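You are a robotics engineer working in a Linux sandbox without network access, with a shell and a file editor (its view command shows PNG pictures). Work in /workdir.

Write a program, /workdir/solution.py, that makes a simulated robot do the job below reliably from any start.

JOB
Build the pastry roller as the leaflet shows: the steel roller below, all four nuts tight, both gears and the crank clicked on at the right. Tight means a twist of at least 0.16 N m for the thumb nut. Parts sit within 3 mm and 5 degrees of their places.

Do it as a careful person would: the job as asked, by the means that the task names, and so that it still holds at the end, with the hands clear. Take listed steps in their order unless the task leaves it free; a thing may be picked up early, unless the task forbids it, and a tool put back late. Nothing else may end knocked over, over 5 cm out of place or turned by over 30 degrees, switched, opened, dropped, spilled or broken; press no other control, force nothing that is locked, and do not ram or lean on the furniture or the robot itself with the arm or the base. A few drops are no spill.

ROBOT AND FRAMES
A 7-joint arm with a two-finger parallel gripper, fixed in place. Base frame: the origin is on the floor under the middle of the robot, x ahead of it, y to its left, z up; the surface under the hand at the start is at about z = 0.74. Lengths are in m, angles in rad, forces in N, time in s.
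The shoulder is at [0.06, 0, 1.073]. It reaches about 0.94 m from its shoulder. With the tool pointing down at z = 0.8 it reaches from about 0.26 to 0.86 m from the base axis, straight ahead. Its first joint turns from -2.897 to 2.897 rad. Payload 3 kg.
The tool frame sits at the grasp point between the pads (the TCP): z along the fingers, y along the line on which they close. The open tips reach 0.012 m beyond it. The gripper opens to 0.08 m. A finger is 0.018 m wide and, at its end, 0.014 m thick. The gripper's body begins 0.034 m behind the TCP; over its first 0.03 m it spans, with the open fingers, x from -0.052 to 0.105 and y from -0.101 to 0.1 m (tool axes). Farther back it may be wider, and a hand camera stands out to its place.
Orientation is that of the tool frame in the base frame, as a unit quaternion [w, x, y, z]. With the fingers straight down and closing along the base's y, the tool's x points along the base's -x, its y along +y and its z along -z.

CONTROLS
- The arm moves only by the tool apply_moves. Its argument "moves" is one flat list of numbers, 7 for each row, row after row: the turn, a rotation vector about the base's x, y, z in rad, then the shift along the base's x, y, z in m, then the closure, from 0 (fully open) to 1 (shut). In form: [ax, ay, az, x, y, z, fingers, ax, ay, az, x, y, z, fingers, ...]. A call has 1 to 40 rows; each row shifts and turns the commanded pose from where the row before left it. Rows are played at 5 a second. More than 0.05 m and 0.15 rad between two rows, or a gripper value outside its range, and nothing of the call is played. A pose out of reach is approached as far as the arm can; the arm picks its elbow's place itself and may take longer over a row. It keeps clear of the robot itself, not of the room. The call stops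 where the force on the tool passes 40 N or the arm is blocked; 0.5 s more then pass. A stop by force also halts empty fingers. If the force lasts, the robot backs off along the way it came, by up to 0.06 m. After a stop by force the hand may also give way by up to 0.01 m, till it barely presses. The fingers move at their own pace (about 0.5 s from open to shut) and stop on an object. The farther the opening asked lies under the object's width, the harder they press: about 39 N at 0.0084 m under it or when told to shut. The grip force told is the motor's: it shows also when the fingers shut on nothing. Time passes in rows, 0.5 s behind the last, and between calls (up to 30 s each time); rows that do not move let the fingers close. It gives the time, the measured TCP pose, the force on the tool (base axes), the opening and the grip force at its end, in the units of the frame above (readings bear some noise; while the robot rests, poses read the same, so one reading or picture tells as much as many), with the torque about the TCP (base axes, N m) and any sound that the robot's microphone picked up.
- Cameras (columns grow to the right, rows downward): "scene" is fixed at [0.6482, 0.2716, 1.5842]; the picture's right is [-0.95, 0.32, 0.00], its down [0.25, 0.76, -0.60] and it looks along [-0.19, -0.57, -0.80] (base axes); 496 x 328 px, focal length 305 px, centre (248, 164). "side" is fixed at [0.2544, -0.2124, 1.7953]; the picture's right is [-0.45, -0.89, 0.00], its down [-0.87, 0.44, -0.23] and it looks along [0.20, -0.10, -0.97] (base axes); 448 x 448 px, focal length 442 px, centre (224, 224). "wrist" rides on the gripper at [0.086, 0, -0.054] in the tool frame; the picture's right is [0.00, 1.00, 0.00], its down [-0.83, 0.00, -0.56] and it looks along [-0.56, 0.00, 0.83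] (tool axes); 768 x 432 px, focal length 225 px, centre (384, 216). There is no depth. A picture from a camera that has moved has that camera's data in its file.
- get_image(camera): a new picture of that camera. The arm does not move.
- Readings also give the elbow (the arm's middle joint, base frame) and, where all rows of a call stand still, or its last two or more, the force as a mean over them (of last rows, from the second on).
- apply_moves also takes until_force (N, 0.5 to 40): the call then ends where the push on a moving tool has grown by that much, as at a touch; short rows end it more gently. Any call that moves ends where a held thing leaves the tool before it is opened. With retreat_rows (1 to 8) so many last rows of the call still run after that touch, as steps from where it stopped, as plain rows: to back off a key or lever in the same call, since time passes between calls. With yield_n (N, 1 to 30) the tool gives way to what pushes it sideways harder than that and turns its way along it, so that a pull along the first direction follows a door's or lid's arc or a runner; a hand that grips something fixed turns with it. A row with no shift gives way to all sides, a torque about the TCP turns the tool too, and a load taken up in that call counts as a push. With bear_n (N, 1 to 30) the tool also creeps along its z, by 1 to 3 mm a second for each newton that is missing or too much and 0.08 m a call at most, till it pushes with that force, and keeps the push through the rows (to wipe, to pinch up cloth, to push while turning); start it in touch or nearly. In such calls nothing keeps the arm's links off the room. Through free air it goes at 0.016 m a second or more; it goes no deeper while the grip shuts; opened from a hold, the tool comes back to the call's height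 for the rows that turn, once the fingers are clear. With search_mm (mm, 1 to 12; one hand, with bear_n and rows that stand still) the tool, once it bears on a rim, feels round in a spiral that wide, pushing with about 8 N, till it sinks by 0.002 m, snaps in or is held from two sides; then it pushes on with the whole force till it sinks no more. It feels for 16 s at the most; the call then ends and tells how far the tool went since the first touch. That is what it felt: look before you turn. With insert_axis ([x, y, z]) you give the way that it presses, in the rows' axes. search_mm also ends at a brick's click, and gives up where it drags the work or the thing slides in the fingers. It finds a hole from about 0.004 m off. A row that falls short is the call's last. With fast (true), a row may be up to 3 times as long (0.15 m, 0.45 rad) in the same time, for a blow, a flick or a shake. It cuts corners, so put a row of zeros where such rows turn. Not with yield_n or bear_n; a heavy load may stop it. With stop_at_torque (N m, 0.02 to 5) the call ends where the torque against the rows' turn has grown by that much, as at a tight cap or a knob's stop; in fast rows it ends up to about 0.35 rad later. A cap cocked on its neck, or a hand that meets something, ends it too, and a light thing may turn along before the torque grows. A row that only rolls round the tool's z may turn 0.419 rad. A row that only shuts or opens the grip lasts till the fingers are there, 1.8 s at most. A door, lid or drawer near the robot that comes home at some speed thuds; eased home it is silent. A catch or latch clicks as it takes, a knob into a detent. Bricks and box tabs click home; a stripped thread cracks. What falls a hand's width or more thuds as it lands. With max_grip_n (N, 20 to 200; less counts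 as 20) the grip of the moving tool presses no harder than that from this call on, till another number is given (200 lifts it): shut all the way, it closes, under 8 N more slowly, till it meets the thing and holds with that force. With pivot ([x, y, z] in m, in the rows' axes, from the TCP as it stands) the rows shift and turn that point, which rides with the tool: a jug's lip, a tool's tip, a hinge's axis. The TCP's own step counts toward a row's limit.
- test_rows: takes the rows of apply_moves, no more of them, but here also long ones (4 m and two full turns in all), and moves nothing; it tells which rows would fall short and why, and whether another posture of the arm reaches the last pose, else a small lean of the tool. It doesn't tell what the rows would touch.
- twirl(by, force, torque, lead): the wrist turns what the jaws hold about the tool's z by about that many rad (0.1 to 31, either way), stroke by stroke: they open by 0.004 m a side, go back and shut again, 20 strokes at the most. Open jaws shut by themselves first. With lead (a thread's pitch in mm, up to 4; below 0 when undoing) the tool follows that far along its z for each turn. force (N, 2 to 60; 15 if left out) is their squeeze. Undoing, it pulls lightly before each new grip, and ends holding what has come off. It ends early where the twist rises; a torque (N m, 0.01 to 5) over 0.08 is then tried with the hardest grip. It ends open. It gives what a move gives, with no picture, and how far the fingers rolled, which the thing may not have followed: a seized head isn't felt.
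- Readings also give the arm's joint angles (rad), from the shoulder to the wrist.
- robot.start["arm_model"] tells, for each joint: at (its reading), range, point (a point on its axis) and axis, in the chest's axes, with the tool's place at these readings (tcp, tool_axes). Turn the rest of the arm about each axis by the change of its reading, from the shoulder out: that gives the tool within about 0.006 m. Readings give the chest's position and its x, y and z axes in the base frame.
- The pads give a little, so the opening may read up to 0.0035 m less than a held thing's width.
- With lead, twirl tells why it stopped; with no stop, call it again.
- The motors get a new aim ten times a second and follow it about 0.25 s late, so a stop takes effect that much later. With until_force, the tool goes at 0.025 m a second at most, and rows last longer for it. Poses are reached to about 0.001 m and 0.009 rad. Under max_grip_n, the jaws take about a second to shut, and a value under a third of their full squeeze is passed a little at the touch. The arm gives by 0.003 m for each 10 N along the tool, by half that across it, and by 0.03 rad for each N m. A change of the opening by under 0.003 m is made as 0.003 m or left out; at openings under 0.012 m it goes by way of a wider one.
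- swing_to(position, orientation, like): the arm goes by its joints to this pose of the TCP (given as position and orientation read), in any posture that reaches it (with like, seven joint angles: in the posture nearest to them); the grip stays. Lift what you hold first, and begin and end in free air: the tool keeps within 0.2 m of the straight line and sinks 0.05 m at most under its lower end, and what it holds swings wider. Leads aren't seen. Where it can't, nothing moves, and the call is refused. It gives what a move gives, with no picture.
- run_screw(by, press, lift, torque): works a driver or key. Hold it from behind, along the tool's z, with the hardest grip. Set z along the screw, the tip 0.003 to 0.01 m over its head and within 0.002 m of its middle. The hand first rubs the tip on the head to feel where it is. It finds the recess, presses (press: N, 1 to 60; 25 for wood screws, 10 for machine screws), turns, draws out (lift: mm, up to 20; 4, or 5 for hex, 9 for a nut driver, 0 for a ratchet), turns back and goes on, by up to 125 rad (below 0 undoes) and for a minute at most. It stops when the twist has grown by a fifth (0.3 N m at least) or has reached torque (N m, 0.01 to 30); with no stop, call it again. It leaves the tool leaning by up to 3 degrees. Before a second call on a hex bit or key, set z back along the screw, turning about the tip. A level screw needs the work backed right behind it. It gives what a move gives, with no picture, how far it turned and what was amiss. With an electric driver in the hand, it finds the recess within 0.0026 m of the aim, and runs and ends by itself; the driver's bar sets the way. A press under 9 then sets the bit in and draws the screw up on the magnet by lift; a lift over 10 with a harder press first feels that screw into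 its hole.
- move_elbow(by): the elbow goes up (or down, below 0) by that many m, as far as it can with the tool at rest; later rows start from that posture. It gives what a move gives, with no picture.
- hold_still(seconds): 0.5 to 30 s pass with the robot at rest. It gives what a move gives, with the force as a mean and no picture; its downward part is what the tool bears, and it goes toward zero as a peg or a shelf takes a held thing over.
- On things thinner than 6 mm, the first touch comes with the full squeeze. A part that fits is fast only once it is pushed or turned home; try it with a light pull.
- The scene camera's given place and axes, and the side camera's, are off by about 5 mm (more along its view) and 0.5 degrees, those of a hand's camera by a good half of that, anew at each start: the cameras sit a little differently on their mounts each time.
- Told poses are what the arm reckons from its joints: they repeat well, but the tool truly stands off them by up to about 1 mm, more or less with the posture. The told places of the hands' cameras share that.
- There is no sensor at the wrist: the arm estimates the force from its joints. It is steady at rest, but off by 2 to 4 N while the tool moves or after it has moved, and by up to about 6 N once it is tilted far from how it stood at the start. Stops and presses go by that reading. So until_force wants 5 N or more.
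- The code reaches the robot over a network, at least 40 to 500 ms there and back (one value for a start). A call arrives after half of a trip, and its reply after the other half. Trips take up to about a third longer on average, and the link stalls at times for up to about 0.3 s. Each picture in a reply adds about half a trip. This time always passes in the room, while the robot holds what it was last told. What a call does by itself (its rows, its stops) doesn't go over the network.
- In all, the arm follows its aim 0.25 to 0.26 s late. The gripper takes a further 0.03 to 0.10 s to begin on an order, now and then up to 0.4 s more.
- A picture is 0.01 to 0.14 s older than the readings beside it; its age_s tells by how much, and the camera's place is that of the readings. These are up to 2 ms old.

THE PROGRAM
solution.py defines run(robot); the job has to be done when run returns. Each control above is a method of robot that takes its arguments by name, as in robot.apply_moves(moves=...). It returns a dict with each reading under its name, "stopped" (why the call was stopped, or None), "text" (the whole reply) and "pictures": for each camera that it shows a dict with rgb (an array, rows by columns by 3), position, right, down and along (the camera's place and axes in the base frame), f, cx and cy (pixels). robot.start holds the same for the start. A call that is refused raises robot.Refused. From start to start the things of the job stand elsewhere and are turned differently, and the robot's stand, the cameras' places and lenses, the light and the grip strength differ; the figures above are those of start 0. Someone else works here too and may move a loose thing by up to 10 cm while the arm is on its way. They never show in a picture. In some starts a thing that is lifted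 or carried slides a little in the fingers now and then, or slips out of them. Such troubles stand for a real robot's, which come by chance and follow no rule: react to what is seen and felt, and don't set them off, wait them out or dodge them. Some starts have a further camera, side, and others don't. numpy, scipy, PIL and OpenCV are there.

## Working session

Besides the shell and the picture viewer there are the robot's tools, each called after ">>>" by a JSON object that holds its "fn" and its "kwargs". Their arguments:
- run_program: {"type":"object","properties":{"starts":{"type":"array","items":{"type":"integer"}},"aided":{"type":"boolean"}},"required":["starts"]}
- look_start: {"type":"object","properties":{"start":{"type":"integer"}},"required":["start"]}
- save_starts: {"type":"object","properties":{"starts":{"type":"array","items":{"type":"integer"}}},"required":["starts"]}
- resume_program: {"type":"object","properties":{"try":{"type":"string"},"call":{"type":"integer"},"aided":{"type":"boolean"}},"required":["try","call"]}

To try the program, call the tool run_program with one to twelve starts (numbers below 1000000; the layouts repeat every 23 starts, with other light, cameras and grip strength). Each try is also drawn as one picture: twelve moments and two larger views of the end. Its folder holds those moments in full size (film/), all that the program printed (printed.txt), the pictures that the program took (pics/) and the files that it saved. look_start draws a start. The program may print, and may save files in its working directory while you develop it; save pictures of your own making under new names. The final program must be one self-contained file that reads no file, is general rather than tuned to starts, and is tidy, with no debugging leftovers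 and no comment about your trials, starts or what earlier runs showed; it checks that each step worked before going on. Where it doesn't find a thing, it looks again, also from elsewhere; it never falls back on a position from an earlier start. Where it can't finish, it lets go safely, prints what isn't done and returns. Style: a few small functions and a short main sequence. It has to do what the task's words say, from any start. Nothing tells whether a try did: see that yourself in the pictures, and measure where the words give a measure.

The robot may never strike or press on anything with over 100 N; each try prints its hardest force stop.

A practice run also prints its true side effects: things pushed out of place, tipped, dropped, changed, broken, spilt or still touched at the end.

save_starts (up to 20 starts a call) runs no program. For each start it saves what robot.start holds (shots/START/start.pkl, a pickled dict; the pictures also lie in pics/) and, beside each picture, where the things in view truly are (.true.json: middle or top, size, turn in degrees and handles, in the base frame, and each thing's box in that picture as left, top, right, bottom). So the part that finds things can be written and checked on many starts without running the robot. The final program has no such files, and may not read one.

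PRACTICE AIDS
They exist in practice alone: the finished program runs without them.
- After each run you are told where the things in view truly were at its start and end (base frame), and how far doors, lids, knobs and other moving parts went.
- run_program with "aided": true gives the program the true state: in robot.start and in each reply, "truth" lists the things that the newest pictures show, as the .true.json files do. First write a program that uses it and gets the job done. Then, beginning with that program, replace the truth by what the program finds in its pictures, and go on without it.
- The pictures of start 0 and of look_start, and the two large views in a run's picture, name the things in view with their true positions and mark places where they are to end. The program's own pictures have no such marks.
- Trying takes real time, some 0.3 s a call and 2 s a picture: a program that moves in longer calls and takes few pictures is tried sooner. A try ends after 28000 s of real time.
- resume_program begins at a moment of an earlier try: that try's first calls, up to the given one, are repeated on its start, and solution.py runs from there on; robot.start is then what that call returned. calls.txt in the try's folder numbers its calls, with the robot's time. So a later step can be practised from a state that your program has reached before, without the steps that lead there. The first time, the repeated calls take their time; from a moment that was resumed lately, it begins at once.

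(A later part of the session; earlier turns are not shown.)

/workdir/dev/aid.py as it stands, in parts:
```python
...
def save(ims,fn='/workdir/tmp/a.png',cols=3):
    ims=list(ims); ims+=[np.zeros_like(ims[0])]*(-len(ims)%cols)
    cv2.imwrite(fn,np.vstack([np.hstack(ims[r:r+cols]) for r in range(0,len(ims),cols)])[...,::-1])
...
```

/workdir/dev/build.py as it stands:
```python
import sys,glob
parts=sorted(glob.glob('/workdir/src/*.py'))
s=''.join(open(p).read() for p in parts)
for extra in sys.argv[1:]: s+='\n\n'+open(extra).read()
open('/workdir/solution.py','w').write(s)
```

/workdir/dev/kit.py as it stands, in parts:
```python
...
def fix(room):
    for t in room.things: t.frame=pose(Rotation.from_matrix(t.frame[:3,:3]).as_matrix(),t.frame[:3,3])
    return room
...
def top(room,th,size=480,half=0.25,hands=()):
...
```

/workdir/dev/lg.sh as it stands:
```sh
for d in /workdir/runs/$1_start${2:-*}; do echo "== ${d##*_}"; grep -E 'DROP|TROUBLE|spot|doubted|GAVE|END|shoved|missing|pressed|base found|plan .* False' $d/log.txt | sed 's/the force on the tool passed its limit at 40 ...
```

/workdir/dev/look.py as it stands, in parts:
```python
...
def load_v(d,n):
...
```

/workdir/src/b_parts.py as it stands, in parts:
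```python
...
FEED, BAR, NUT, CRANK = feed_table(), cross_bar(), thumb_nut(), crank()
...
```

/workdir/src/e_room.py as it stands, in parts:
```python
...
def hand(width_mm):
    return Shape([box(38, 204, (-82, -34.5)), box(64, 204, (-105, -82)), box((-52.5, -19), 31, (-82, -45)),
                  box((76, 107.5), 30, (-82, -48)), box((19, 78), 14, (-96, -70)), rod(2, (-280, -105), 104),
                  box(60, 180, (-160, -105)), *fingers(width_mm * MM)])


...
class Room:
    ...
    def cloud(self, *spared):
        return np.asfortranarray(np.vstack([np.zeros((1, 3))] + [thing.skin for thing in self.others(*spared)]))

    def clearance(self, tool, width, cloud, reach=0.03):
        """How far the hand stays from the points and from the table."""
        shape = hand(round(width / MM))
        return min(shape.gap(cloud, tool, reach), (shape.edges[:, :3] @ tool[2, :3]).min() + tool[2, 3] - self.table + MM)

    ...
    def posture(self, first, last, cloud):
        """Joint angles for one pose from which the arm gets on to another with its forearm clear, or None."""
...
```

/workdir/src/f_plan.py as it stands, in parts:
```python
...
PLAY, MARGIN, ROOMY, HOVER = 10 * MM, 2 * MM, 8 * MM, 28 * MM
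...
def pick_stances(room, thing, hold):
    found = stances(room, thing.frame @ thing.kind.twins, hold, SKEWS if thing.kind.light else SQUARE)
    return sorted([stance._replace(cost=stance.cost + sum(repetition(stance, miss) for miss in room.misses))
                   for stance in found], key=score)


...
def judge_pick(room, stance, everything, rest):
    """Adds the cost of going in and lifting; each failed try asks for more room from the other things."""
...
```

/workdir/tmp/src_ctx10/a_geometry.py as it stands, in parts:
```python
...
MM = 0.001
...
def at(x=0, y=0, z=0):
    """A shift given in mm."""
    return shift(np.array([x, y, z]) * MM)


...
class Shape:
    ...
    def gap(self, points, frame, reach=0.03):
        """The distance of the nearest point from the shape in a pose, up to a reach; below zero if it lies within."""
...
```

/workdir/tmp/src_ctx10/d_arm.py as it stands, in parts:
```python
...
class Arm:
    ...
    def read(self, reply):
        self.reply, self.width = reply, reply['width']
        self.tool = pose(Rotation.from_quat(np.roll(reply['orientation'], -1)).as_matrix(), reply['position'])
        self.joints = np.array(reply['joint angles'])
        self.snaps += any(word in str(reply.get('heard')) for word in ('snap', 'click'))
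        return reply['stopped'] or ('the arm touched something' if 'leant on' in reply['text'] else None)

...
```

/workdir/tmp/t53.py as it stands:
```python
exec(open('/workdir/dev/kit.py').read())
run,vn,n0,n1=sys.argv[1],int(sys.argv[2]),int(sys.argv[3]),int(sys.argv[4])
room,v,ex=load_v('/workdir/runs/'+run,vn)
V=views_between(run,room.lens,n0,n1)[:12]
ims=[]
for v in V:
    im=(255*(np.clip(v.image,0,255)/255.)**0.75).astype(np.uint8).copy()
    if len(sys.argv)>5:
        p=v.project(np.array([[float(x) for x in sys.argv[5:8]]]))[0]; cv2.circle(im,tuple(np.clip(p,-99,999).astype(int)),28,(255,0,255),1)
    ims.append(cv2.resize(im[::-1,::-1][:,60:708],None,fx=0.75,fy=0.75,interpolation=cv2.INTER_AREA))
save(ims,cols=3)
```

>>> {"fn": "run_program", "kwargs": {"starts": [150,151,152,153,154,155,156,157], "aided": true}}

```text
start 150: the program ran to its end; ended at 1595 s after 802 calls; force stops 0; side effects: none; picture: runs/045_start150/film.png
truly, at the start (base frame, m): roller base middle [0.384, 0.384, 0.826], turned 134.0 degrees; bottom bearing middle [0.122, 0.314, 0.751], turned -143.0 degrees; bottom bearing middle [0.449, 0.493, 0.751], turned -120.0 degrees; double bearing middle [0.247, 0.47, 0.761], turned -36.0 degrees; double bearing middle [0.39, 0.575, 0.761], turned 6.0 degrees; bearing cover middle [0.149, 0.553, 0.752], turned -51.0 degrees; bearing cover middle [0.249, 0.6, 0.752], turned -13.0 degrees; steel roller middle [0.279, 0.213, 0.768], turned -138.0 degrees; wooden roller middle [0.324, 0.27, 0.768], turned -138.0 degrees; feed table middle [0.252, 0.775, 0.792], turned 97.0 degrees; cross bar middle [0.063, 0.436, 0.756], turned -46.0 degrees; cross bar middle [0.1, 0.472, 0.756], turned -46.0 degrees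; yellow gear middle [0.621, 0.071, 0.768], turned -152.0 degrees; blue gear middle [0.646, 0.026, 0.768], turned -152.0 degrees; thumb nut middle [0.477, 0.057, 0.748], turned 51.0 degrees; thumb nut middle [0.436, 0.09, 0.748], turned 39.0 degrees
truly, at the end (base frame, m): roller base middle [0.384, 0.383, 0.826], turned 134.0 degrees; bottom bearing middle [0.441, 0.319, 0.813], turned 134.0 degrees; bottom bearing middle [0.322, 0.442, 0.813], turned 134.0 degrees; double bearing middle [0.322, 0.442, 0.845], turned 134.0 degrees; double bearing middle [0.441, 0.32, 0.845], turned -46.0 degrees; bearing cover middle [0.322, 0.442, 0.877], turned -46.0 degrees; bearing cover middle [0.441, 0.32, 0.877], turned -46.0 degrees; steel roller middle [0.368, 0.395, 0.824], turned 44.0 degrees; wooden roller middle [0.376, 0.386, 0.865], turned -136.0 degrees; feed table middle [0.42, 0.418, 0.806], turned 134.0 degrees; cross bar middle [0.403, 0.402, 0.893], turned -46.0 degrees; cross bar middle [0.36, 0.36, 0.893], turned -46.0 degrees; yellow gear middle [0.31, 0.456, 0.824], turned 44.0 degrees; blue gear middle [0.309, 0.455, 0.865], turned 44.0 degrees; thumb nut middle [0.419, 0.299, 0.906], turned 98.0 degrees; thumb nut middle [0.301, 0.422, 0.906], turned 113.0 degrees
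yellow gear: the arm was stopped: fell short
yellow gear: the arm was stopped: fell short
yellow gear: the arm was stopped: fell short
yellow gear: the yellow gear is not as it was
done

start 151: the program ran to its end; ended at 2085 s after 996 calls; force stops 0; side effects: pr nut3 on the floor; picture: runs/045_start151/film.png
truly, at the start (base frame, m): roller base middle [0.475, 0.305, 0.826], turned -45.0 degrees; bottom bearing middle [0.637, 0.257, 0.751], turned 139.0 degrees; bottom bearing middle [0.11, 0.59, 0.751], turned 117.0 degrees; double bearing middle [0.344, 0.547, 0.761], turned 68.0 degrees; double bearing middle [0.402, 0.443, 0.761], turned -33.0 degrees; bearing cover middle [0.25, 0.413, 0.752], turned -47.0 degrees; bearing cover middle [0.3, 0.357, 0.752], turned -20.0 degrees; steel roller middle [0.373, 0.137, 0.768], turned -133.0 degrees; wooden roller middle [0.414, 0.197, 0.768], turned -133.0 degrees; feed table middle [0.28, 0.632, 0.802], turned -151.0 degrees; cross bar middle [0.145, 0.317, 0.756], turned -45.0 degrees; cross bar middle [0.182, 0.354, 0.756], turned -45.0 degrees; yellow gear middle [0.607, -0.017, 0.768], turned -170.0 degrees; blue gear middle [0.616, -0.068, 0.768], turned -170.0 degrees; thumb nut middle [0.554, 0.069, 0.748], turned 62.0 degrees; thumb nut middle [0.471, 0.023, 0.748], turned 153.0 degrees
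truly, at the end (base frame, m): roller base middle [0.475, 0.305, 0.826], turned -45.0 degrees; bottom bearing middle [0.538, 0.247, 0.813], turned -45.0 degrees; bottom bearing middle [0.417, 0.367, 0.813], turned 135.0 degrees; double bearing middle [0.417, 0.368, 0.845], turned -45.0 degrees; double bearing middle [0.538, 0.247, 0.845], turned -45.0 degrees; bearing cover middle [0.417, 0.368, 0.877], turned -45.0 degrees; bearing cover middle [0.537, 0.248, 0.877], turned 135.0 degrees; steel roller middle [0.493, 0.292, 0.824], turned 45.0 degrees; wooden roller middle [0.483, 0.302, 0.865], turned -135.0 degrees; feed table middle [0.44, 0.27, 0.806], turned -45.0 degrees; cross bar middle [0.456, 0.287, 0.893], turned 135.0 degrees; cross bar middle [0.498, 0.329, 0.893], turned -45.0 degrees; yellow gear middle [0.607, -0.017, 0.768], turned -170.0 degrees; blue gear middle [0.616, -0.068, 0.768], turned -170.0 degrees; thumb nut middle [0.438, 0.389, 0.907], turned 89.0 degrees; thumb nut middle [0.516, 0.226, 0.907], turned -123.0 degrees
bottom bearing: the bottom bearing slipped out
bottom bearing: the grip on the bottom bearing failed
thumb nut: the thumb nut is not to be seen
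GAVE UP the thumb nut is not to be seen

start 152: the program ran to its end; ended at 1525 s after 703 calls; force stops 0; side effects: none; picture: runs/045_start152/film.png
truly, at the start (base frame, m): roller base middle [0.404, 0.447, 0.826], turned -45.0 degrees; bottom bearing middle [0.195, 0.545, 0.751], turned -176.0 degrees; bottom bearing middle [0.58, 0.446, 0.751], turned -98.0 degrees; double bearing middle [0.478, 0.551, 0.761], turned 13.0 degrees; double bearing middle [0.072, 0.667, 0.761], turned 52.0 degrees; bearing cover middle [0.276, 0.605, 0.752], turned -18.0 degrees; bearing cover middle [0.319, 0.694, 0.752], turned -175.0 degrees; steel roller middle [0.252, 0.315, 0.768], turned -139.0 degrees; wooden roller middle [0.298, 0.372, 0.768], turned -139.0 degrees; feed table middle [0.275, 0.779, 0.766], turned -81.0 degrees; cross bar middle [0.065, 0.496, 0.756], turned -37.0 degrees; cross bar middle [0.097, 0.537, 0.756], turned -37.0 degrees; yellow gear middle [0.625, 0.108, 0.768], turned -118.0 degrees; blue gear middle [0.671, 0.084, 0.768], turned -118.0 degrees; thumb nut middle [0.375, 0.175, 0.748], turned -147.0 degrees; thumb nut middle [0.448, 0.183, 0.748], turned 42.0 degrees
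truly, at the end (base frame, m): roller base middle [0.404, 0.447, 0.826], turned -45.0 degrees; bottom bearing middle [0.346, 0.509, 0.813], turned 135.0 degrees; bottom bearing middle [0.466, 0.389, 0.813], turned 135.0 degrees; double bearing middle [0.467, 0.389, 0.845], turned -45.0 degrees; double bearing middle [0.346, 0.509, 0.845], turned -45.0 degrees; bearing cover middle [0.467, 0.39, 0.877], turned -45.0 degrees; bearing cover middle [0.346, 0.509, 0.877], turned 135.0 degrees; steel roller middle [0.42, 0.435, 0.824], turned -135.0 degrees; wooden roller middle [0.412, 0.444, 0.865], turned -135.0 degrees; feed table middle [0.369, 0.411, 0.806], turned -45.0 degrees; cross bar middle [0.385, 0.428, 0.893], turned -45.0 degrees; cross bar middle [0.428, 0.47, 0.893], turned -45.0 degrees; yellow gear middle [0.48, 0.376, 0.824], turned -135.0 degrees; blue gear middle [0.48, 0.376, 0.865], turned -135.0 degrees; thumb nut middle [0.488, 0.41, 0.906], turned -87.0 degrees; thumb nut middle [0.445, 0.367, 0.906], turned 113.0 degrees
done

start 153: the program ran to its end; ended at 1460 s after 670 calls; force stops 0; side effects: none; picture: runs/045_start153/film.png
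truly, at the start (base frame, m): roller base middle [0.411, 0.641, 0.826], turned -1.0 degrees; bottom bearing middle [0.02, 0.803, 0.751], turned -82.0 degrees; bottom bearing middle [0.319, 0.535, 0.751], turned -101.0 degrees; double bearing middle [0.215, 0.6, 0.761], turned -67.0 degrees; double bearing middle [0.262, 0.693, 0.761], turned 2.0 degrees; bearing cover middle [-0.073, 0.512, 0.752], turned 62.0 degrees; bearing cover middle [0.111, 0.674, 0.752], turned 39.0 degrees; steel roller middle [0.37, 0.389, 0.768], turned -91.0 degrees; wooden roller middle [0.359, 0.461, 0.768], turned -91.0 degrees; feed table middle [-0.026, 0.656, 0.792], turned -5.0 degrees; cross bar middle [0.106, 0.442, 0.756], turned 30.0 degrees; cross bar middle [0.08, 0.487, 0.756], turned 30.0 degrees; yellow gear middle [0.649, 0.435, 0.768], turned -88.0 degrees; blue gear middle [0.701, 0.436, 0.768], turned -88.0 degrees; thumb nut middle [0.555, 0.394, 0.748], turned -153.0 degrees; thumb nut middle [0.553, 0.46, 0.748], turned -69.0 degrees
truly, at the end (base frame, m): roller base middle [0.413, 0.638, 0.826], turned -3.0 degrees; bottom bearing middle [0.327, 0.645, 0.813], turned -3.0 degrees; bottom bearing middle [0.498, 0.636, 0.813], turned 177.0 degrees; double bearing middle [0.327, 0.646, 0.845], turned -3.0 degrees; double bearing middle [0.498, 0.636, 0.845], turned -3.0 degrees; bearing cover middle [0.498, 0.636, 0.877], turned -3.0 degrees; bearing cover middle [0.327, 0.646, 0.877], turned -3.0 degrees; steel roller middle [0.432, 0.64, 0.824], turned -93.0 degrees; wooden roller middle [0.42, 0.64, 0.865], turned -93.0 degrees; feed table middle [0.41, 0.588, 0.806], turned 177.0 degrees; cross bar middle [0.411, 0.611, 0.893], turned -3.0 degrees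; cross bar middle [0.414, 0.671, 0.893], turned -3.0 degrees; yellow gear middle [0.516, 0.635, 0.824], turned -93.0 degrees; blue gear middle [0.516, 0.635, 0.865], turned 87.0 degrees; thumb nut middle [0.326, 0.615, 0.907], turned -56.0 degrees; thumb nut middle [0.329, 0.675, 0.906], turned 3.0 degrees
done

start 154: the program ran to its end; ended at 1539 s after 750 calls; force stops 0; side effects: none; picture: runs/045_start154/film.png
truly, at the start (base frame, m): roller base middle [0.461, 0.454, 0.826], turned -49.0 degrees; bottom bearing middle [0.278, 0.43, 0.751], turned 132.0 degrees; bottom bearing middle [0.599, 0.495, 0.751], turned 64.0 degrees; double bearing middle [0.305, 0.567, 0.761], turned -47.0 degrees; double bearing middle [0.143, 0.76, 0.761], turned 130.0 degrees; bearing cover middle [0.419, 0.694, 0.752], turned -25.0 degrees; bearing cover middle [0.393, 0.784, 0.752], turned 125.0 degrees; steel roller middle [0.352, 0.281, 0.768], turned -136.0 degrees; wooden roller middle [0.395, 0.34, 0.768], turned -136.0 degrees; feed table middle [0.203, 0.622, 0.802], turned -28.0 degrees; cross bar middle [0.117, 0.503, 0.756], turned -51.0 degrees; cross bar middle [0.157, 0.536, 0.756], turned -51.0 degrees; yellow gear middle [0.649, 0.154, 0.768], turned -149.0 degrees; blue gear middle [0.676, 0.11, 0.768], turned -149.0 degrees; thumb nut middle [0.447, 0.163, 0.748], turned 143.0 degrees; thumb nut middle [0.55, 0.174, 0.748], turned 126.0 degrees
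truly, at the end (base frame, m): roller base middle [0.461, 0.454, 0.826], turned -49.0 degrees; bottom bearing middle [0.408, 0.521, 0.813], turned 131.0 degrees; bottom bearing middle [0.519, 0.392, 0.813], turned 131.0 degrees; double bearing middle [0.519, 0.392, 0.845], turned 130.0 degrees; double bearing middle [0.408, 0.521, 0.845], turned 131.0 degrees; bearing cover middle [0.408, 0.521, 0.877], turned -49.0 degrees; bearing cover middle [0.519, 0.392, 0.877], turned -50.0 degrees; steel roller middle [0.476, 0.442, 0.824], turned -139.0 degrees; wooden roller middle [0.468, 0.451, 0.865], turned -140.0 degrees; feed table middle [0.423, 0.422, 0.806], turned -49.0 degrees; cross bar middle [0.441, 0.437, 0.893], turned -50.0 degrees; cross bar middle [0.487, 0.475, 0.893], turned -49.0 degrees; yellow gear middle [0.531, 0.378, 0.824], turned -139.0 degrees; blue gear middle [0.531, 0.378, 0.865], turned -140.0 degrees; thumb nut middle [0.541, 0.411, 0.907], turned -151.0 degrees; thumb nut middle [0.385, 0.501, 0.906], turned -143.0 degrees
bottom bearing: the bottom bearing is not as it was
done

start 155: the program ran to its end; ended at 1376 s after 629 calls; force stops 0; side effects: none; picture: runs/045_start155/film.png
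truly, at the start (base frame, m): roller base middle [0.665, -0.069, 0.826], turned -81.0 degrees; bottom bearing middle [0.626, 0.233, 0.751], turned -113.0 degrees; bottom bearing middle [0.553, 0.104, 0.751], turned -93.0 degrees; double bearing middle [0.683, 0.12, 0.761], turned 109.0 degrees; double bearing middle [0.788, 0.411, 0.761], turned 172.0 degrees; bearing cover middle [0.515, 0.391, 0.752], turned 111.0 degrees; bearing cover middle [0.748, 0.273, 0.752], turned 5.0 degrees; steel roller middle [0.447, -0.048, 0.768], turned 176.0 degrees; wooden roller middle [0.52, -0.041, 0.768], turned 176.0 degrees; feed table middle [0.639, 0.367, 0.802], turned -97.0 degrees; cross bar middle [0.453, 0.24, 0.756], turned -98.0 degrees; cross bar middle [0.504, 0.233, 0.756], turned -98.0 degrees; yellow gear middle [0.555, -0.404, 0.768], turned -155.0 degrees; blue gear middle [0.578, -0.451, 0.768], turned -155.0 degrees; thumb nut middle [0.498, -0.292, 0.748], turned 57.0 degrees; thumb nut middle [0.453, -0.203, 0.748], turned -177.0 degrees
truly, at the end (base frame, m): roller base middle [0.664, -0.069, 0.826], turned -82.0 degrees; bottom bearing middle [0.679, -0.153, 0.813], turned -81.0 degrees; bottom bearing middle [0.655, 0.016, 0.813], turned -82.0 degrees; double bearing middle [0.655, 0.016, 0.845], turned 98.0 degrees; double bearing middle [0.679, -0.153, 0.845], turned -81.0 degrees; bearing cover middle [0.679, -0.152, 0.877], turned 99.0 degrees; bearing cover middle [0.655, 0.016, 0.877], turned -82.0 degrees; steel roller middle [0.67, -0.088, 0.824], turned -172.0 degrees; wooden roller middle [0.668, -0.076, 0.865], turned -172.0 degrees; feed table middle [0.615, -0.077, 0.806], turned -81.0 degrees; cross bar middle [0.638, -0.073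, 0.893], turned -82.0 degrees; cross bar middle [0.697, -0.064, 0.893], turned -82.0 degrees; yellow gear middle [0.682, -0.171, 0.824], turned -172.0 degrees; blue gear middle [0.682, -0.171, 0.865], turned -172.0 degrees; thumb nut middle [0.684, 0.02, 0.907], turned 153.0 degrees; thumb nut middle [0.71, -0.148, 0.907], turned -96.0 degrees
done

start 156: the program ran to its end; ended at 1945 s after 1328 calls; force stops 0; side effects: none; picture: runs/045_start156/film.png
truly, at the start (base frame, m): roller base middle [0.404, 0.484, 0.826], turned 136.0 degrees; bottom bearing middle [0.217, 0.544, 0.751], turned -47.0 degrees; bottom bearing middle [0.317, 0.611, 0.751], turned -31.0 degrees; double bearing middle [0.212, 0.451, 0.761], turned 154.0 degrees; double bearing middle [0.277, 0.654, 0.761], turned -41.0 degrees; bearing cover middle [0.163, 0.579, 0.752], turned -45.0 degrees; bearing cover middle [0.262, 0.717, 0.752], turned -19.0 degrees; steel roller middle [0.277, 0.289, 0.768], turned -137.0 degrees; wooden roller middle [0.321, 0.347, 0.768], turned -136.0 degrees; feed table middle [0.248, 0.833, 0.792], turned -160.0 degrees; cross bar middle [0.042, 0.516, 0.756], turned -49.0 degrees; cross bar middle [0.081, 0.551, 0.756], turned -49.0 degrees; yellow gear middle [0.606, 0.139, 0.768], turned -105.0 degrees; blue gear middle [0.656, 0.126, 0.768], turned -105.0 degrees; thumb nut middle [0.505, 0.175, 0.748], turned 119.0 degrees; thumb nut middle [0.411, 0.174, 0.748], turned -122.0 degrees
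truly, at the end (base frame, m): roller base middle [0.404, 0.484, 0.826], turned 136.0 degrees; bottom bearing middle [0.463, 0.423, 0.813], turned -44.0 degrees; bottom bearing middle [0.341, 0.541, 0.813], turned -44.0 degrees; double bearing middle [0.212, 0.451, 0.761], turned 154.0 degrees; double bearing middle [0.277, 0.654, 0.761], turned -41.0 degrees; bearing cover middle [0.163, 0.579, 0.752], turned -45.0 degrees; bearing cover middle [0.262, 0.717, 0.752], turned -19.0 degrees; steel roller middle [0.387, 0.497, 0.824], turned 46.0 degrees; wooden roller middle [0.321, 0.347, 0.768], turned -136.0 degrees; feed table middle [0.333, 0.818, 0.757], turned 171.0 degrees; cross bar middle [0.042, 0.516, 0.756], turned -49.0 degrees; cross bar middle [0.081, 0.551, 0.756], turned -49.0 degrees; yellow gear middle [0.606, 0.139, 0.768], turned -105.0 degrees; blue gear middle [0.656, 0.126, 0.768], turned -105.0 degrees; thumb nut middle [0.505, 0.175, 0.748], turned 119.0 degrees; thumb nut middle [0.411, 0.174, 0.748], turned -122.0 degrees
feed table: the feed table is not as it was
feed table: the feed table cannot be gripped
feed table: the feed table cannot be gripped
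feed table: the grip on the feed table failed
feed table: the feed table is not to be seen
GAVE UP the feed table is not to be seen

start 157: the program ran to its end; ended at 2016 s after 854 calls; force stops 0; side effects: none; picture: runs/045_start157/film.png
truly, at the start (base frame, m): roller base middle [0.313, 0.473, 0.826], turned -50.0 degrees; bottom bearing middle [0.174, 0.551, 0.751], turned -45.0 degrees; bottom bearing middle [0.257, 0.617, 0.751], turned 136.0 degrees; double bearing middle [0.296, 0.81, 0.761], turned -92.0 degrees; double bearing middle [0.173, 0.615, 0.761], turned -37.0 degrees; bearing cover middle [0.08, 0.605, 0.752], turned 109.0 degrees; bearing cover middle [0.413, 0.549, 0.752], turned 26.0 degrees; steel roller middle [0.193, 0.318, 0.768], turned -133.0 degrees; wooden roller middle [0.234, 0.379, 0.768], turned -133.0 degrees; feed table middle [0.12, 0.831, 0.792], turned -50.0 degrees; cross bar middle [-0.015, 0.517, 0.756], turned -42.0 degrees; cross bar middle [0.02, 0.555, 0.756], turned -42.0 degrees; yellow gear middle [0.461, 0.099, 0.768], turned -133.0 degrees; blue gear middle [0.499, 0.063, 0.768], turned -133.0 degrees; thumb nut middle [0.359, 0.205, 0.748], turned 152.0 degrees; thumb nut middle [0.381, 0.14, 0.748], turned 120.0 degrees
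truly, at the end (base frame, m): roller base middle [0.312, 0.473, 0.826], turned -50.0 degrees; bottom bearing middle [0.369, 0.409, 0.813], turned 130.0 degrees; bottom bearing middle [0.26, 0.54, 0.813], turned 130.0 degrees; double bearing middle [0.369, 0.409, 0.845], turned 130.0 degrees; double bearing middle [0.26, 0.54, 0.845], turned -50.0 degrees; bearing cover middle [0.369, 0.409, 0.877], turned -50.0 degrees; bearing cover middle [0.26, 0.54, 0.877], turned 130.0 degrees; steel roller middle [0.327, 0.459, 0.824], turned -140.0 degrees; wooden roller middle [0.319, 0.469, 0.865], turned -140.0 degrees; feed table middle [0.274, 0.44, 0.806], turned -50.0 degrees; cross bar middle [0.291, 0.456, 0.893], turned -50.0 degrees; cross bar middle [0.337, 0.494, 0.893], turned -50.0 degrees; yellow gear middle [0.381, 0.395, 0.824], turned -140.0 degrees; blue gear middle [0.381, 0.395, 0.865], turned -140.0 degrees; thumb nut middle [0.346, 0.39, 0.907], turned -149.0 degrees; thumb nut middle [0.392, 0.428, 0.907], turned 162.0 degrees
yellow gear: the yellow gear has moved
yellow gear: the yellow gear is not as it was
done
```

```bash
cd /workdir; sh dev/lg.sh 045 151 130; sh dev/lg.sh 045 156 130; sh dev/lg.sh 045 150 130;  sh dev/lg.sh 045 157 130
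```

```text
== start151
#76 missing [] yaw err [0] [-0.  0.2 0.  1.9 0.5 -1.3] 
#109 T bottom slipped out [8]
#135 spot bottom 0.64 [66. 20. 75.] [-1. 0. -0.] err 1 [9]
#148 spot bottom 0.65 [66. 20. 75.] [-1. 0. -0.] err 1 [10]
#148 doubted thumb nut 
#148 plan bottom False 3.9 [76. 58. 58. -8. 15. 0.] 
#156 T grip on the bottom failed [11]
#261 spot bottom 0.7 [69. 27. 75.] [-1.  0. -0.2] err 2 [12]
#274 spot bottom 0.7 [68. 27. 75.] [-1. -0. -0.] err 1 [13]
#274 plan bottom False 4.0 [76. 58. 58. -8. 15. 0.] 
#320 plan wooden roller False 1.8 [180.  0.  0.  0.  0.  0.] 
#996 T thumb nut is not to be seen [105]
#996 GAVE UP the thumb nut is not to be seen 
== start156
#92 spot double 0.64 [28. 65. 76.] [ 0. -0. 1.] err 1 [1]
#105 spot bottom 0.75 [22. 54. 75.] [0. 0. 1.] err 1 [2]
#105 missing [] yaw err [0] [ 0.3 -0.1 0.1 0.2 -3.2 -1.1] 
#177 T feed table is not as it was [21]
#203 spot feed table 0.75 [34. 85. 77.] [0. 1. 0.3] err 1 [22]
#212 spot feed table 0.73 [34. 85. 77.] [0. 1. 0.3] err 1 [23]
#213 T feed table cannot be gripped [24]
#239 spot feed table 0.76 [34. 85. 77.] [0. 1. 0.3] err 1 [25]
#240 T feed table cannot be gripped [26]
#376 spot feed table 0.5 [55. 48. 80.] [-1. -0.  0.2] err 408 [27]
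#376 plan feed table False 11.6 [ 0. 120.  0. -49.  0. 36.] 
#384 T grip on the feed table failed [28]
#1328 T feed table is not to be seen [29]
#1328 GAVE UP the feed table is not to be seen 
== start150
#81 missing [] yaw err [0] [ 0.1 0.1 -0.1 -2.4 -3.1 6.1] 
#126 plan wooden roller False 1.6 [180.  0.  0.  0.  0.  0.] 
#551 T arm was stopped: fell short [104]
#588 T arm was stopped: fell short [107]
#625 T arm was stopped: fell short [110]
#651 T yellow gear is not as it was [112]
#679 spot yellow gear 0.72 [62. 8. 77.] [ 0. -0. 1.] err 0 [113]
#726 pressed 1.2 False [-6.1, 5.3, -1.2] 1 [122]
#802 END [138]
== start157
#94 spot double 0.68 [17. 61. 76.] [ 0. -0. 1.] err 1 [1]
#94 missing ['bearing cover'] yaw err [0] [-0.2 0.2 -0.1 -2.4 0.7 0.9] 
#173 plan wooden roller False 3.6 [178.  0. 23.  0.  0.  0.] 
#441 spot cover 0.62 [ 8. 61. 75.] [0. 0. 1.] err 1 [54]
#704 T yellow gear has moved [106]
#724 T yellow gear is not as it was [107]
#752 spot yellow gear 0.64 [46. 10. 77.] [0. 0. 1.] err 0 [108]
#854 END [131]
```

View /workdir/runs/045_start151/film.png

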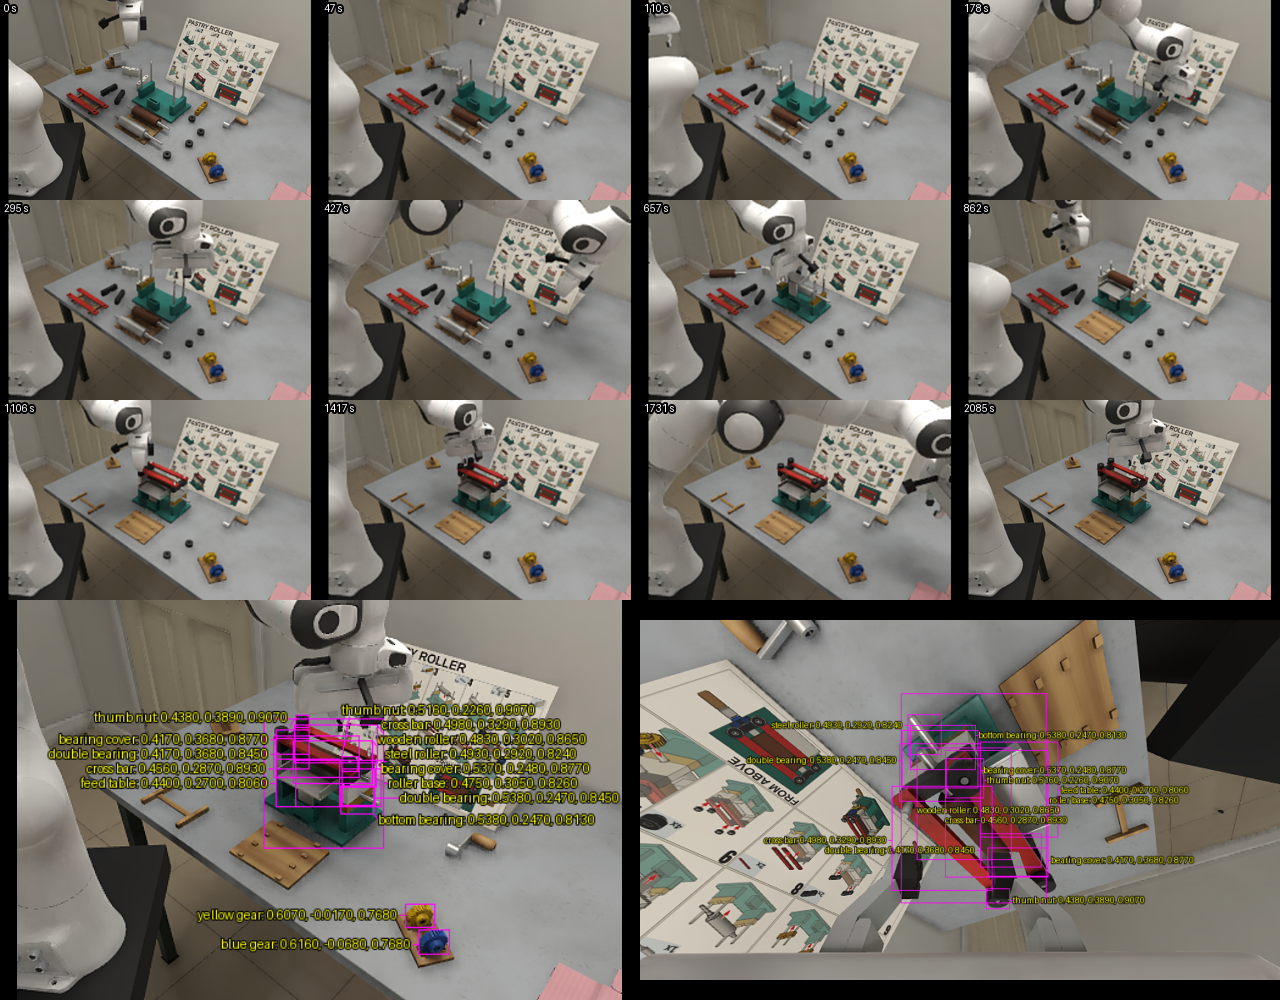

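```bash
cd /workdir && sed -n '/#100 /,/#111 /p' runs/045_start151/log.txt | cut -c1-150; sed -n 100,112p runs/045_start151/calls.log | sed 's/orientation: \[[^]]*\] | //; s/torque: \[[^]]*\] | //; s/joint angles.*elbow[^|]*|//; s/chest[^|]*|//g' | cut -c1-420; python3 dev/build.py; python3 dev/look.py 045_start151:6 045_start151:7 045_start151:8; python3 tmp/t53.py 045_start151 8 104 135
```

```text
#100 swing_to {'position': [0.6454321112358996, 0.26566332161112166, 0.9496561605386169], 'like': [0.45337152719746016, 0.5499590955378109, 0.0010486570490820296, 1.5655509400013592, -0.1057456397113079, 1.270140596078753, -0.35355395716181276], 'orientation': [-0.11894400346953952, -0.4095658619269343, 0.9028801080532048, -0.05399665975334788]} | t: 175.8 | position: [0.645, 0.2653, 0.9491] | force: [-0.8, -0.2, 2.0
#101 apply_moves {'moves': '4 rows'} | t: 177.6 | position: [0.6455, 0.2658, 0.8061] | force: [-0.4, -0.1, 0.2] | width: 0.0257 | finger_force: 0.0 | joint angles: [0.449, 0.768, 0.002, 1.595, -0.12, 1.023, -0.319]
#102 get_image {'camera': 'wrist'} | taken
#103 apply_moves {'moves': '6 rows', 'until_force': 12} | t: 181.0 | position: [0.6372, 0.2563, 0.758] | force: [-1.2, 0.5, 0.9] | width: 0.0257 | finger_force: 0.1 | joint angles: [0.442, 0.831, 0.0, 1.627, -0.131, 0.929, -0.321]
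#104 apply_moves {'moves': '7 rows'} | t: 183.2 | position: [0.6371, 0.2564, 0.7581] | force: [-1.0, 0.7, 0.6] | mean force: [-1.24, 0.44, 0.85] | width: 0.0158 | finger_force: 41.7 | joint angles: [0.442, 0.831, 0.0, 1.628, -0.131, 0.929, -0.323]
#105 apply_moves {'moves': '4 rows'} | t: 184.8 | position: [0.6376, 0.2567, 0.8022] | force: [-0.6, -1.1, -2.0] | width: 0.0158 | finger_force: 42.3 | joint angles: [0.438, 0.744, 0.005, 1.651, -0.129, 0.991, -0.328]
#106 get_image {'camera': 'wrist'} | taken
#107 apply_moves {'moves': '4 rows'} | t: 187.0 | position: [0.6383, 0.2563, 0.9233] | force: [-0.3, -0.3, -2.3] | width: 0.0158 | finger_force: 42.2 | joint angles: [0.431, 0.55, 0.017, 1.637, -0.12, 1.201, -0.351]
#108 swing_to {'position': [0.5369801007856156, 0.2468728906289489, 0.9599636736594859], 'like': [0.4994539067713683, 0.24272868550033688, 0.0032424987354290604, 2.0088830287693735, -0.08685857172751195, 1.1576262100644066, -0.2373022785726478], 'orientation': [-0.12722546611010127, -0.3791422529351155, 0.9149583019693278, -0.054001282112157115]} | t: 188.8 | position: [0.546, 0.2483, 0.9587] | force: [0.6, 0.5, 1.7]
#109 get_image {'camera': 'wrist'} | taken
#110 apply_moves {'moves': '1 rows'} | t: 190.4 | position: [0.5458, 0.2481, 0.959] | force: [0.6, 0.2, 1.5] | width: 0.0 | finger_force: 32.6 | joint angles: [0.461, 0.26, 0.04, 1.986, -0.105, 1.152, -0.236]
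#111 swing_to {'position': [0.5288268778224472, 0.2581057879343094, 0.9423078675846931], 'like': [0.5320627345001178, 0.17948470870084643, 0.004505337132092793, 2.1765359834464153, -0.16978587702428743, 0.8882796517266693, 0.5465811148766181], 'orientation': [-0.011523379857156398, -0.051818348396756676, 0.9953848384690774, -0.07994431707124951]} | t: 192.4 | position: [0.5293, 0.2585, 0.9425] | force: [1.2, -0.5, 1.
#112 swing_to {'position': [0.5014058546634351, 0.26998444771381247, 0.9300126759026841], 'like': [0.6031254690002356, 0.09896941740169286, -0.03098932573581441, 2.3670719668928304, -0.23457175404857486, 0.6245593034533387, 1.3291622297532362], 'orientation': [0.0735438913669871, 0.2801573444931533, 0.9568913533633181, -0.021496423601678416]} | t: 194.5 | position: [0.5011, 0.2697, 0.9306] | force: [-0.3, 0.5, 1.5] |
```

View /workdir/tmp/a.png

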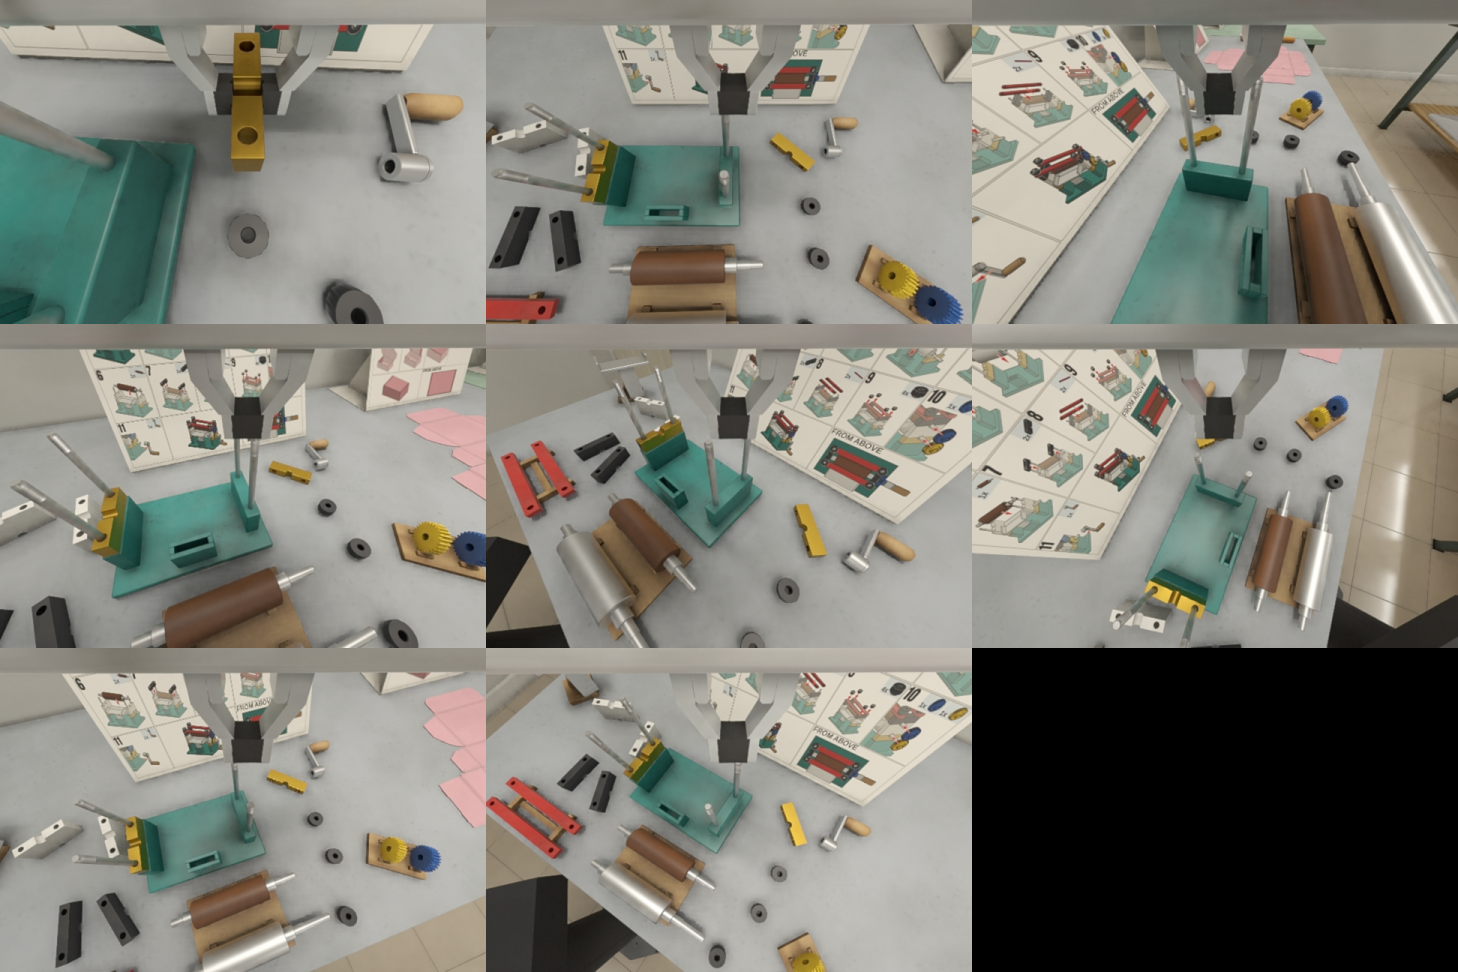

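```bash
cd /workdir && python3 tmp/t53.py 045_start156 22 172 212 0.34 0.85 0.77
```

```text
(no output)
```

View /workdir/tmp/a.png

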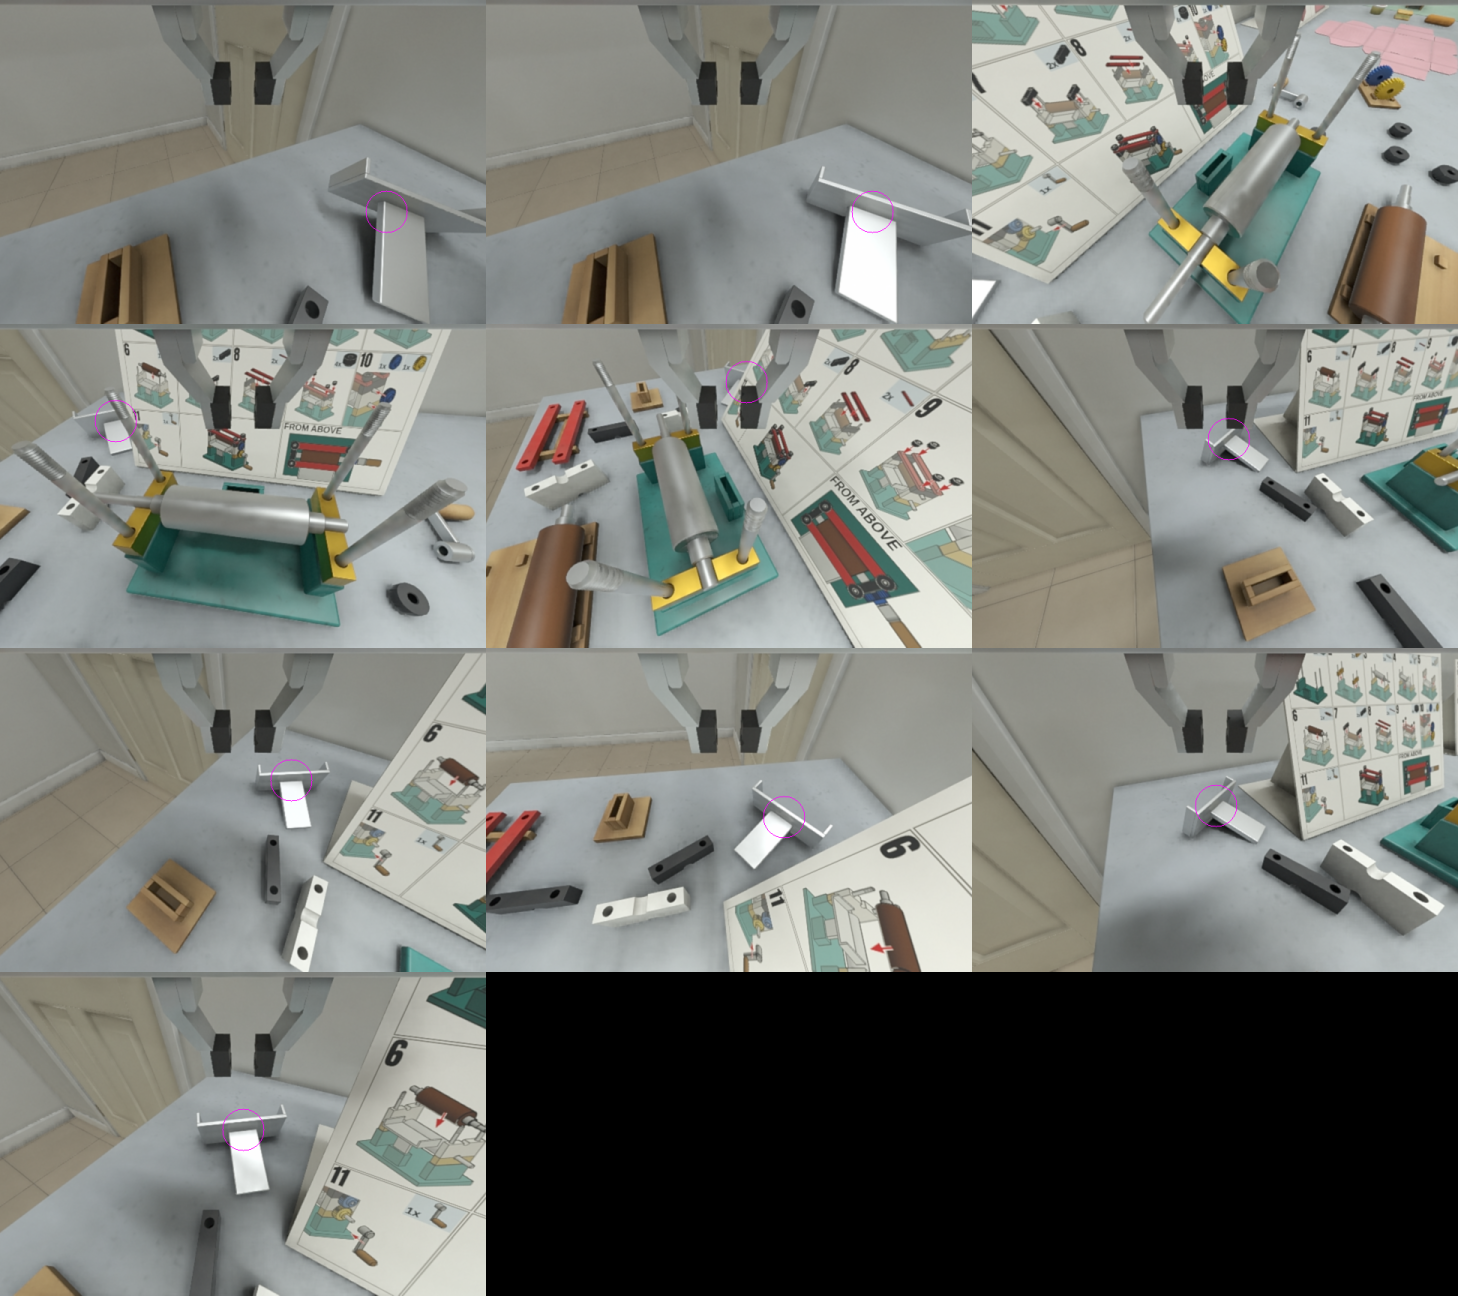

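```bash
cd /workdir && cat > tmp/t107.py <<'EOF'
exec(open('/workdir/dev/kit.py').read())
room,v,ex=load_v('/workdir/runs/045_start156',23); fix(room); th=ex[0]; room.things.append(th)
print(th.frame.round(3), room.arm.model.shoulder)
rest=room.cloud(th); ev=room.cloud()
for name,H in (('holds',FEED.holds),('spares',FEED.spares)):
  res=[]
  for hold in H:
    for st in pick_stances(room,th,hold):
        poses=[st.tool@at(z=-b) for b in (0,15,30,50)]
        g=min(room.clearance(t,st.opening,ev,ROOMY) for t in poses)
        res.append((g,hold,st))
  res.sort(key=lambda r:-r[0]); print(name,len(res))
  for g,h,st in res[:8]:
    blockers=sorted([(round(hand(round(st.opening/MM)).gap(o.skin,st.tool)*1000,1),o.kind.name) for o in room.things])[:2]
    print(round(g*1000,1),h.width,(h.frame[:3,3]*1000).round(0),st.tool[:3,2].round(2),room.arm.model.posture(st.tool) is not None,room.posture(st.tool@at(z=-50),st.tool,ev) is not None,judge_pick(room,st,ev,rest).cost,blockers)
save([top(room,th,half=0.3)],cols=1)
EOF
OMP_NUM_THREADS=1 timeout 550 python3 tmp/t107.py
```

```text
[[-0.99 -0.04  0.15  0.33]
 [ 0.16 -0.26  0.95  0.82]
 [ 0.    0.96  0.27  0.76]
 [ 0.    0.    0.    1.  ]] [0.06 0.   1.07]
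holds 18
-16.8 0.04 [0. 0. 0.] [ 0.08  0.5  -0.86] True True inf [(np.float64(-11.0), 'leaflet'), (np.float64(5.0), 'feed table')]
-16.8 0.04 [0. 0. 0.] [ 0.08  0.5  -0.86] True True inf [(np.float64(-11.0), 'leaflet'), (np.float64(-0.8), 'double bearing')]
-16.8 0.04 [0. 0. 0.] [ 0.08  0.5  -0.86] True True inf [(np.float64(-11.0), 'leaflet'), (np.float64(-0.8), 'double bearing')]
-16.8 0.04 [0. 0. 0.] [ 0.08  0.5  -0.86] True True inf [(np.float64(-11.0), 'leaflet'), (np.float64(5.0), 'feed table')]
-17.2 0.04 [0. 0. 0.] [ 0.14  0.86 -0.49] True False inf [(np.float64(-11.2), 'leaflet'), (np.float64(-6.5), 'double bearing')]
-17.2 0.04 [0. 0. 0.] [ 0.14  0.86 -0.49] True False inf [(np.float64(-11.2), 'leaflet'), (np.float64(-6.5), 'double bearing')]
-17.5 0.04 [  0.   0. -30.] [ 0.04  0.26 -0.96] True True inf [(np.float64(-11.5), 'leaflet'), (np.float64(5.0), 'feed table')]
-17.5 0.04 [  0.   0. -30.] [ 0.04  0.26 -0.96] True True inf [(np.float64(-11.5), 'leaflet'), (np.float64(-10.4), 'double bearing')]
spares 44
-17.2 0.04 [ 0. -6. 14.] [ 0.14  0.86 -0.49] True False inf [(np.float64(-11.2), 'leaflet'), (np.float64(0.3), 'feed table')]
-17.2 0.04 [ 0.  6. 14.] [ 0.14  0.86 -0.49] True False inf [(np.float64(-11.2), 'leaflet'), (np.float64(0.3), 'feed table')]
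-17.7 0.04 [  0.  -3. -41.] [ 0.08  0.5  -0.86] True False inf [(np.float64(-17.7), 'leaflet'), (np.float64(4.4), 'bearing cover')]
-17.7 0.04 [  0.  -3. -41.] [ 0.08  0.5  -0.86] True True inf [(np.float64(-17.7), 'leaflet'), (np.float64(-8.6), 'double bearing')]
-17.7 0.04 [  0.   3. -41.] [ 0.08  0.5  -0.86] True True inf [(np.float64(-17.7), 'leaflet'), (np.float64(-8.6), 'double bearing')]
-17.7 0.04 [  0.   3. -41.] [ 0.08  0.5  -0.86] True False inf [(np.float64(-17.7), 'leaflet'), (np.float64(4.4), 'bearing cover')]
-18.0 0.04 [ 0. -2. 18.] [ 0.14  0.86 -0.49] False False inf [(np.float64(-11.4), 'leaflet'), (np.float64(-4.4), 'feed table')]
-18.0 0.04 [ 0.  2. 18.] [ 0.14  0.86 -0.49] False False inf [(np.float64(-11.4), 'leaflet'), (np.float64(-4.4), 'feed table')]
```

```bash
cd /workdir && grep -l quiet_chain tmp/*.py | xargs ls -lt | head; f=$(grep -l quiet_chain tmp/*.py | xargs ls -t | sed -n 2p); echo $f; cat $f; ls tmp/*.txt tmp/*.log 2>/dev/null | head -20
```

```text
-rw-r--r-- 1 agent agent  732 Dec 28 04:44 tmp/t105.py
-rw-r--r-- 1 agent agent  397 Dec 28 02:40 tmp/t75.py
-rw-r--r-- 1 agent agent  351 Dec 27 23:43 tmp/t62.py
-rw-r--r-- 1 agent agent  146 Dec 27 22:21 tmp/t58.py
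-rw-r--r-- 1 agent agent  683 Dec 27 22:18 tmp/t56.py
-rw-r--r-- 1 agent agent 1160 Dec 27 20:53 tmp/t46.py
-rw-r--r-- 1 agent agent  293 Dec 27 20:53 tmp/t49.py
tmp/t75.py
exec(open('/workdir/dev/kit.py').read())
room=state('039_start104',10); print(quiet_chain(room,SEATS[10]))
room=state('039_start104','end'); cloud=room.cloud(); q=np.array([1.784, 0.534, -0.024, 2.244, 1.96, -0.44, 0.25]); room.arm.opening=room.arm.width=0.003
for h in (0.1,0.15,0.2,0.25,0.3): t=room.climb(q,room.table+h,cloud); print(h, t, t is not None and room.arm.model.forward(t)[0][:3,3])
tmp/calls.log
tmp/o1.txt
tmp/o2.txt
tmp/o54.txt
```

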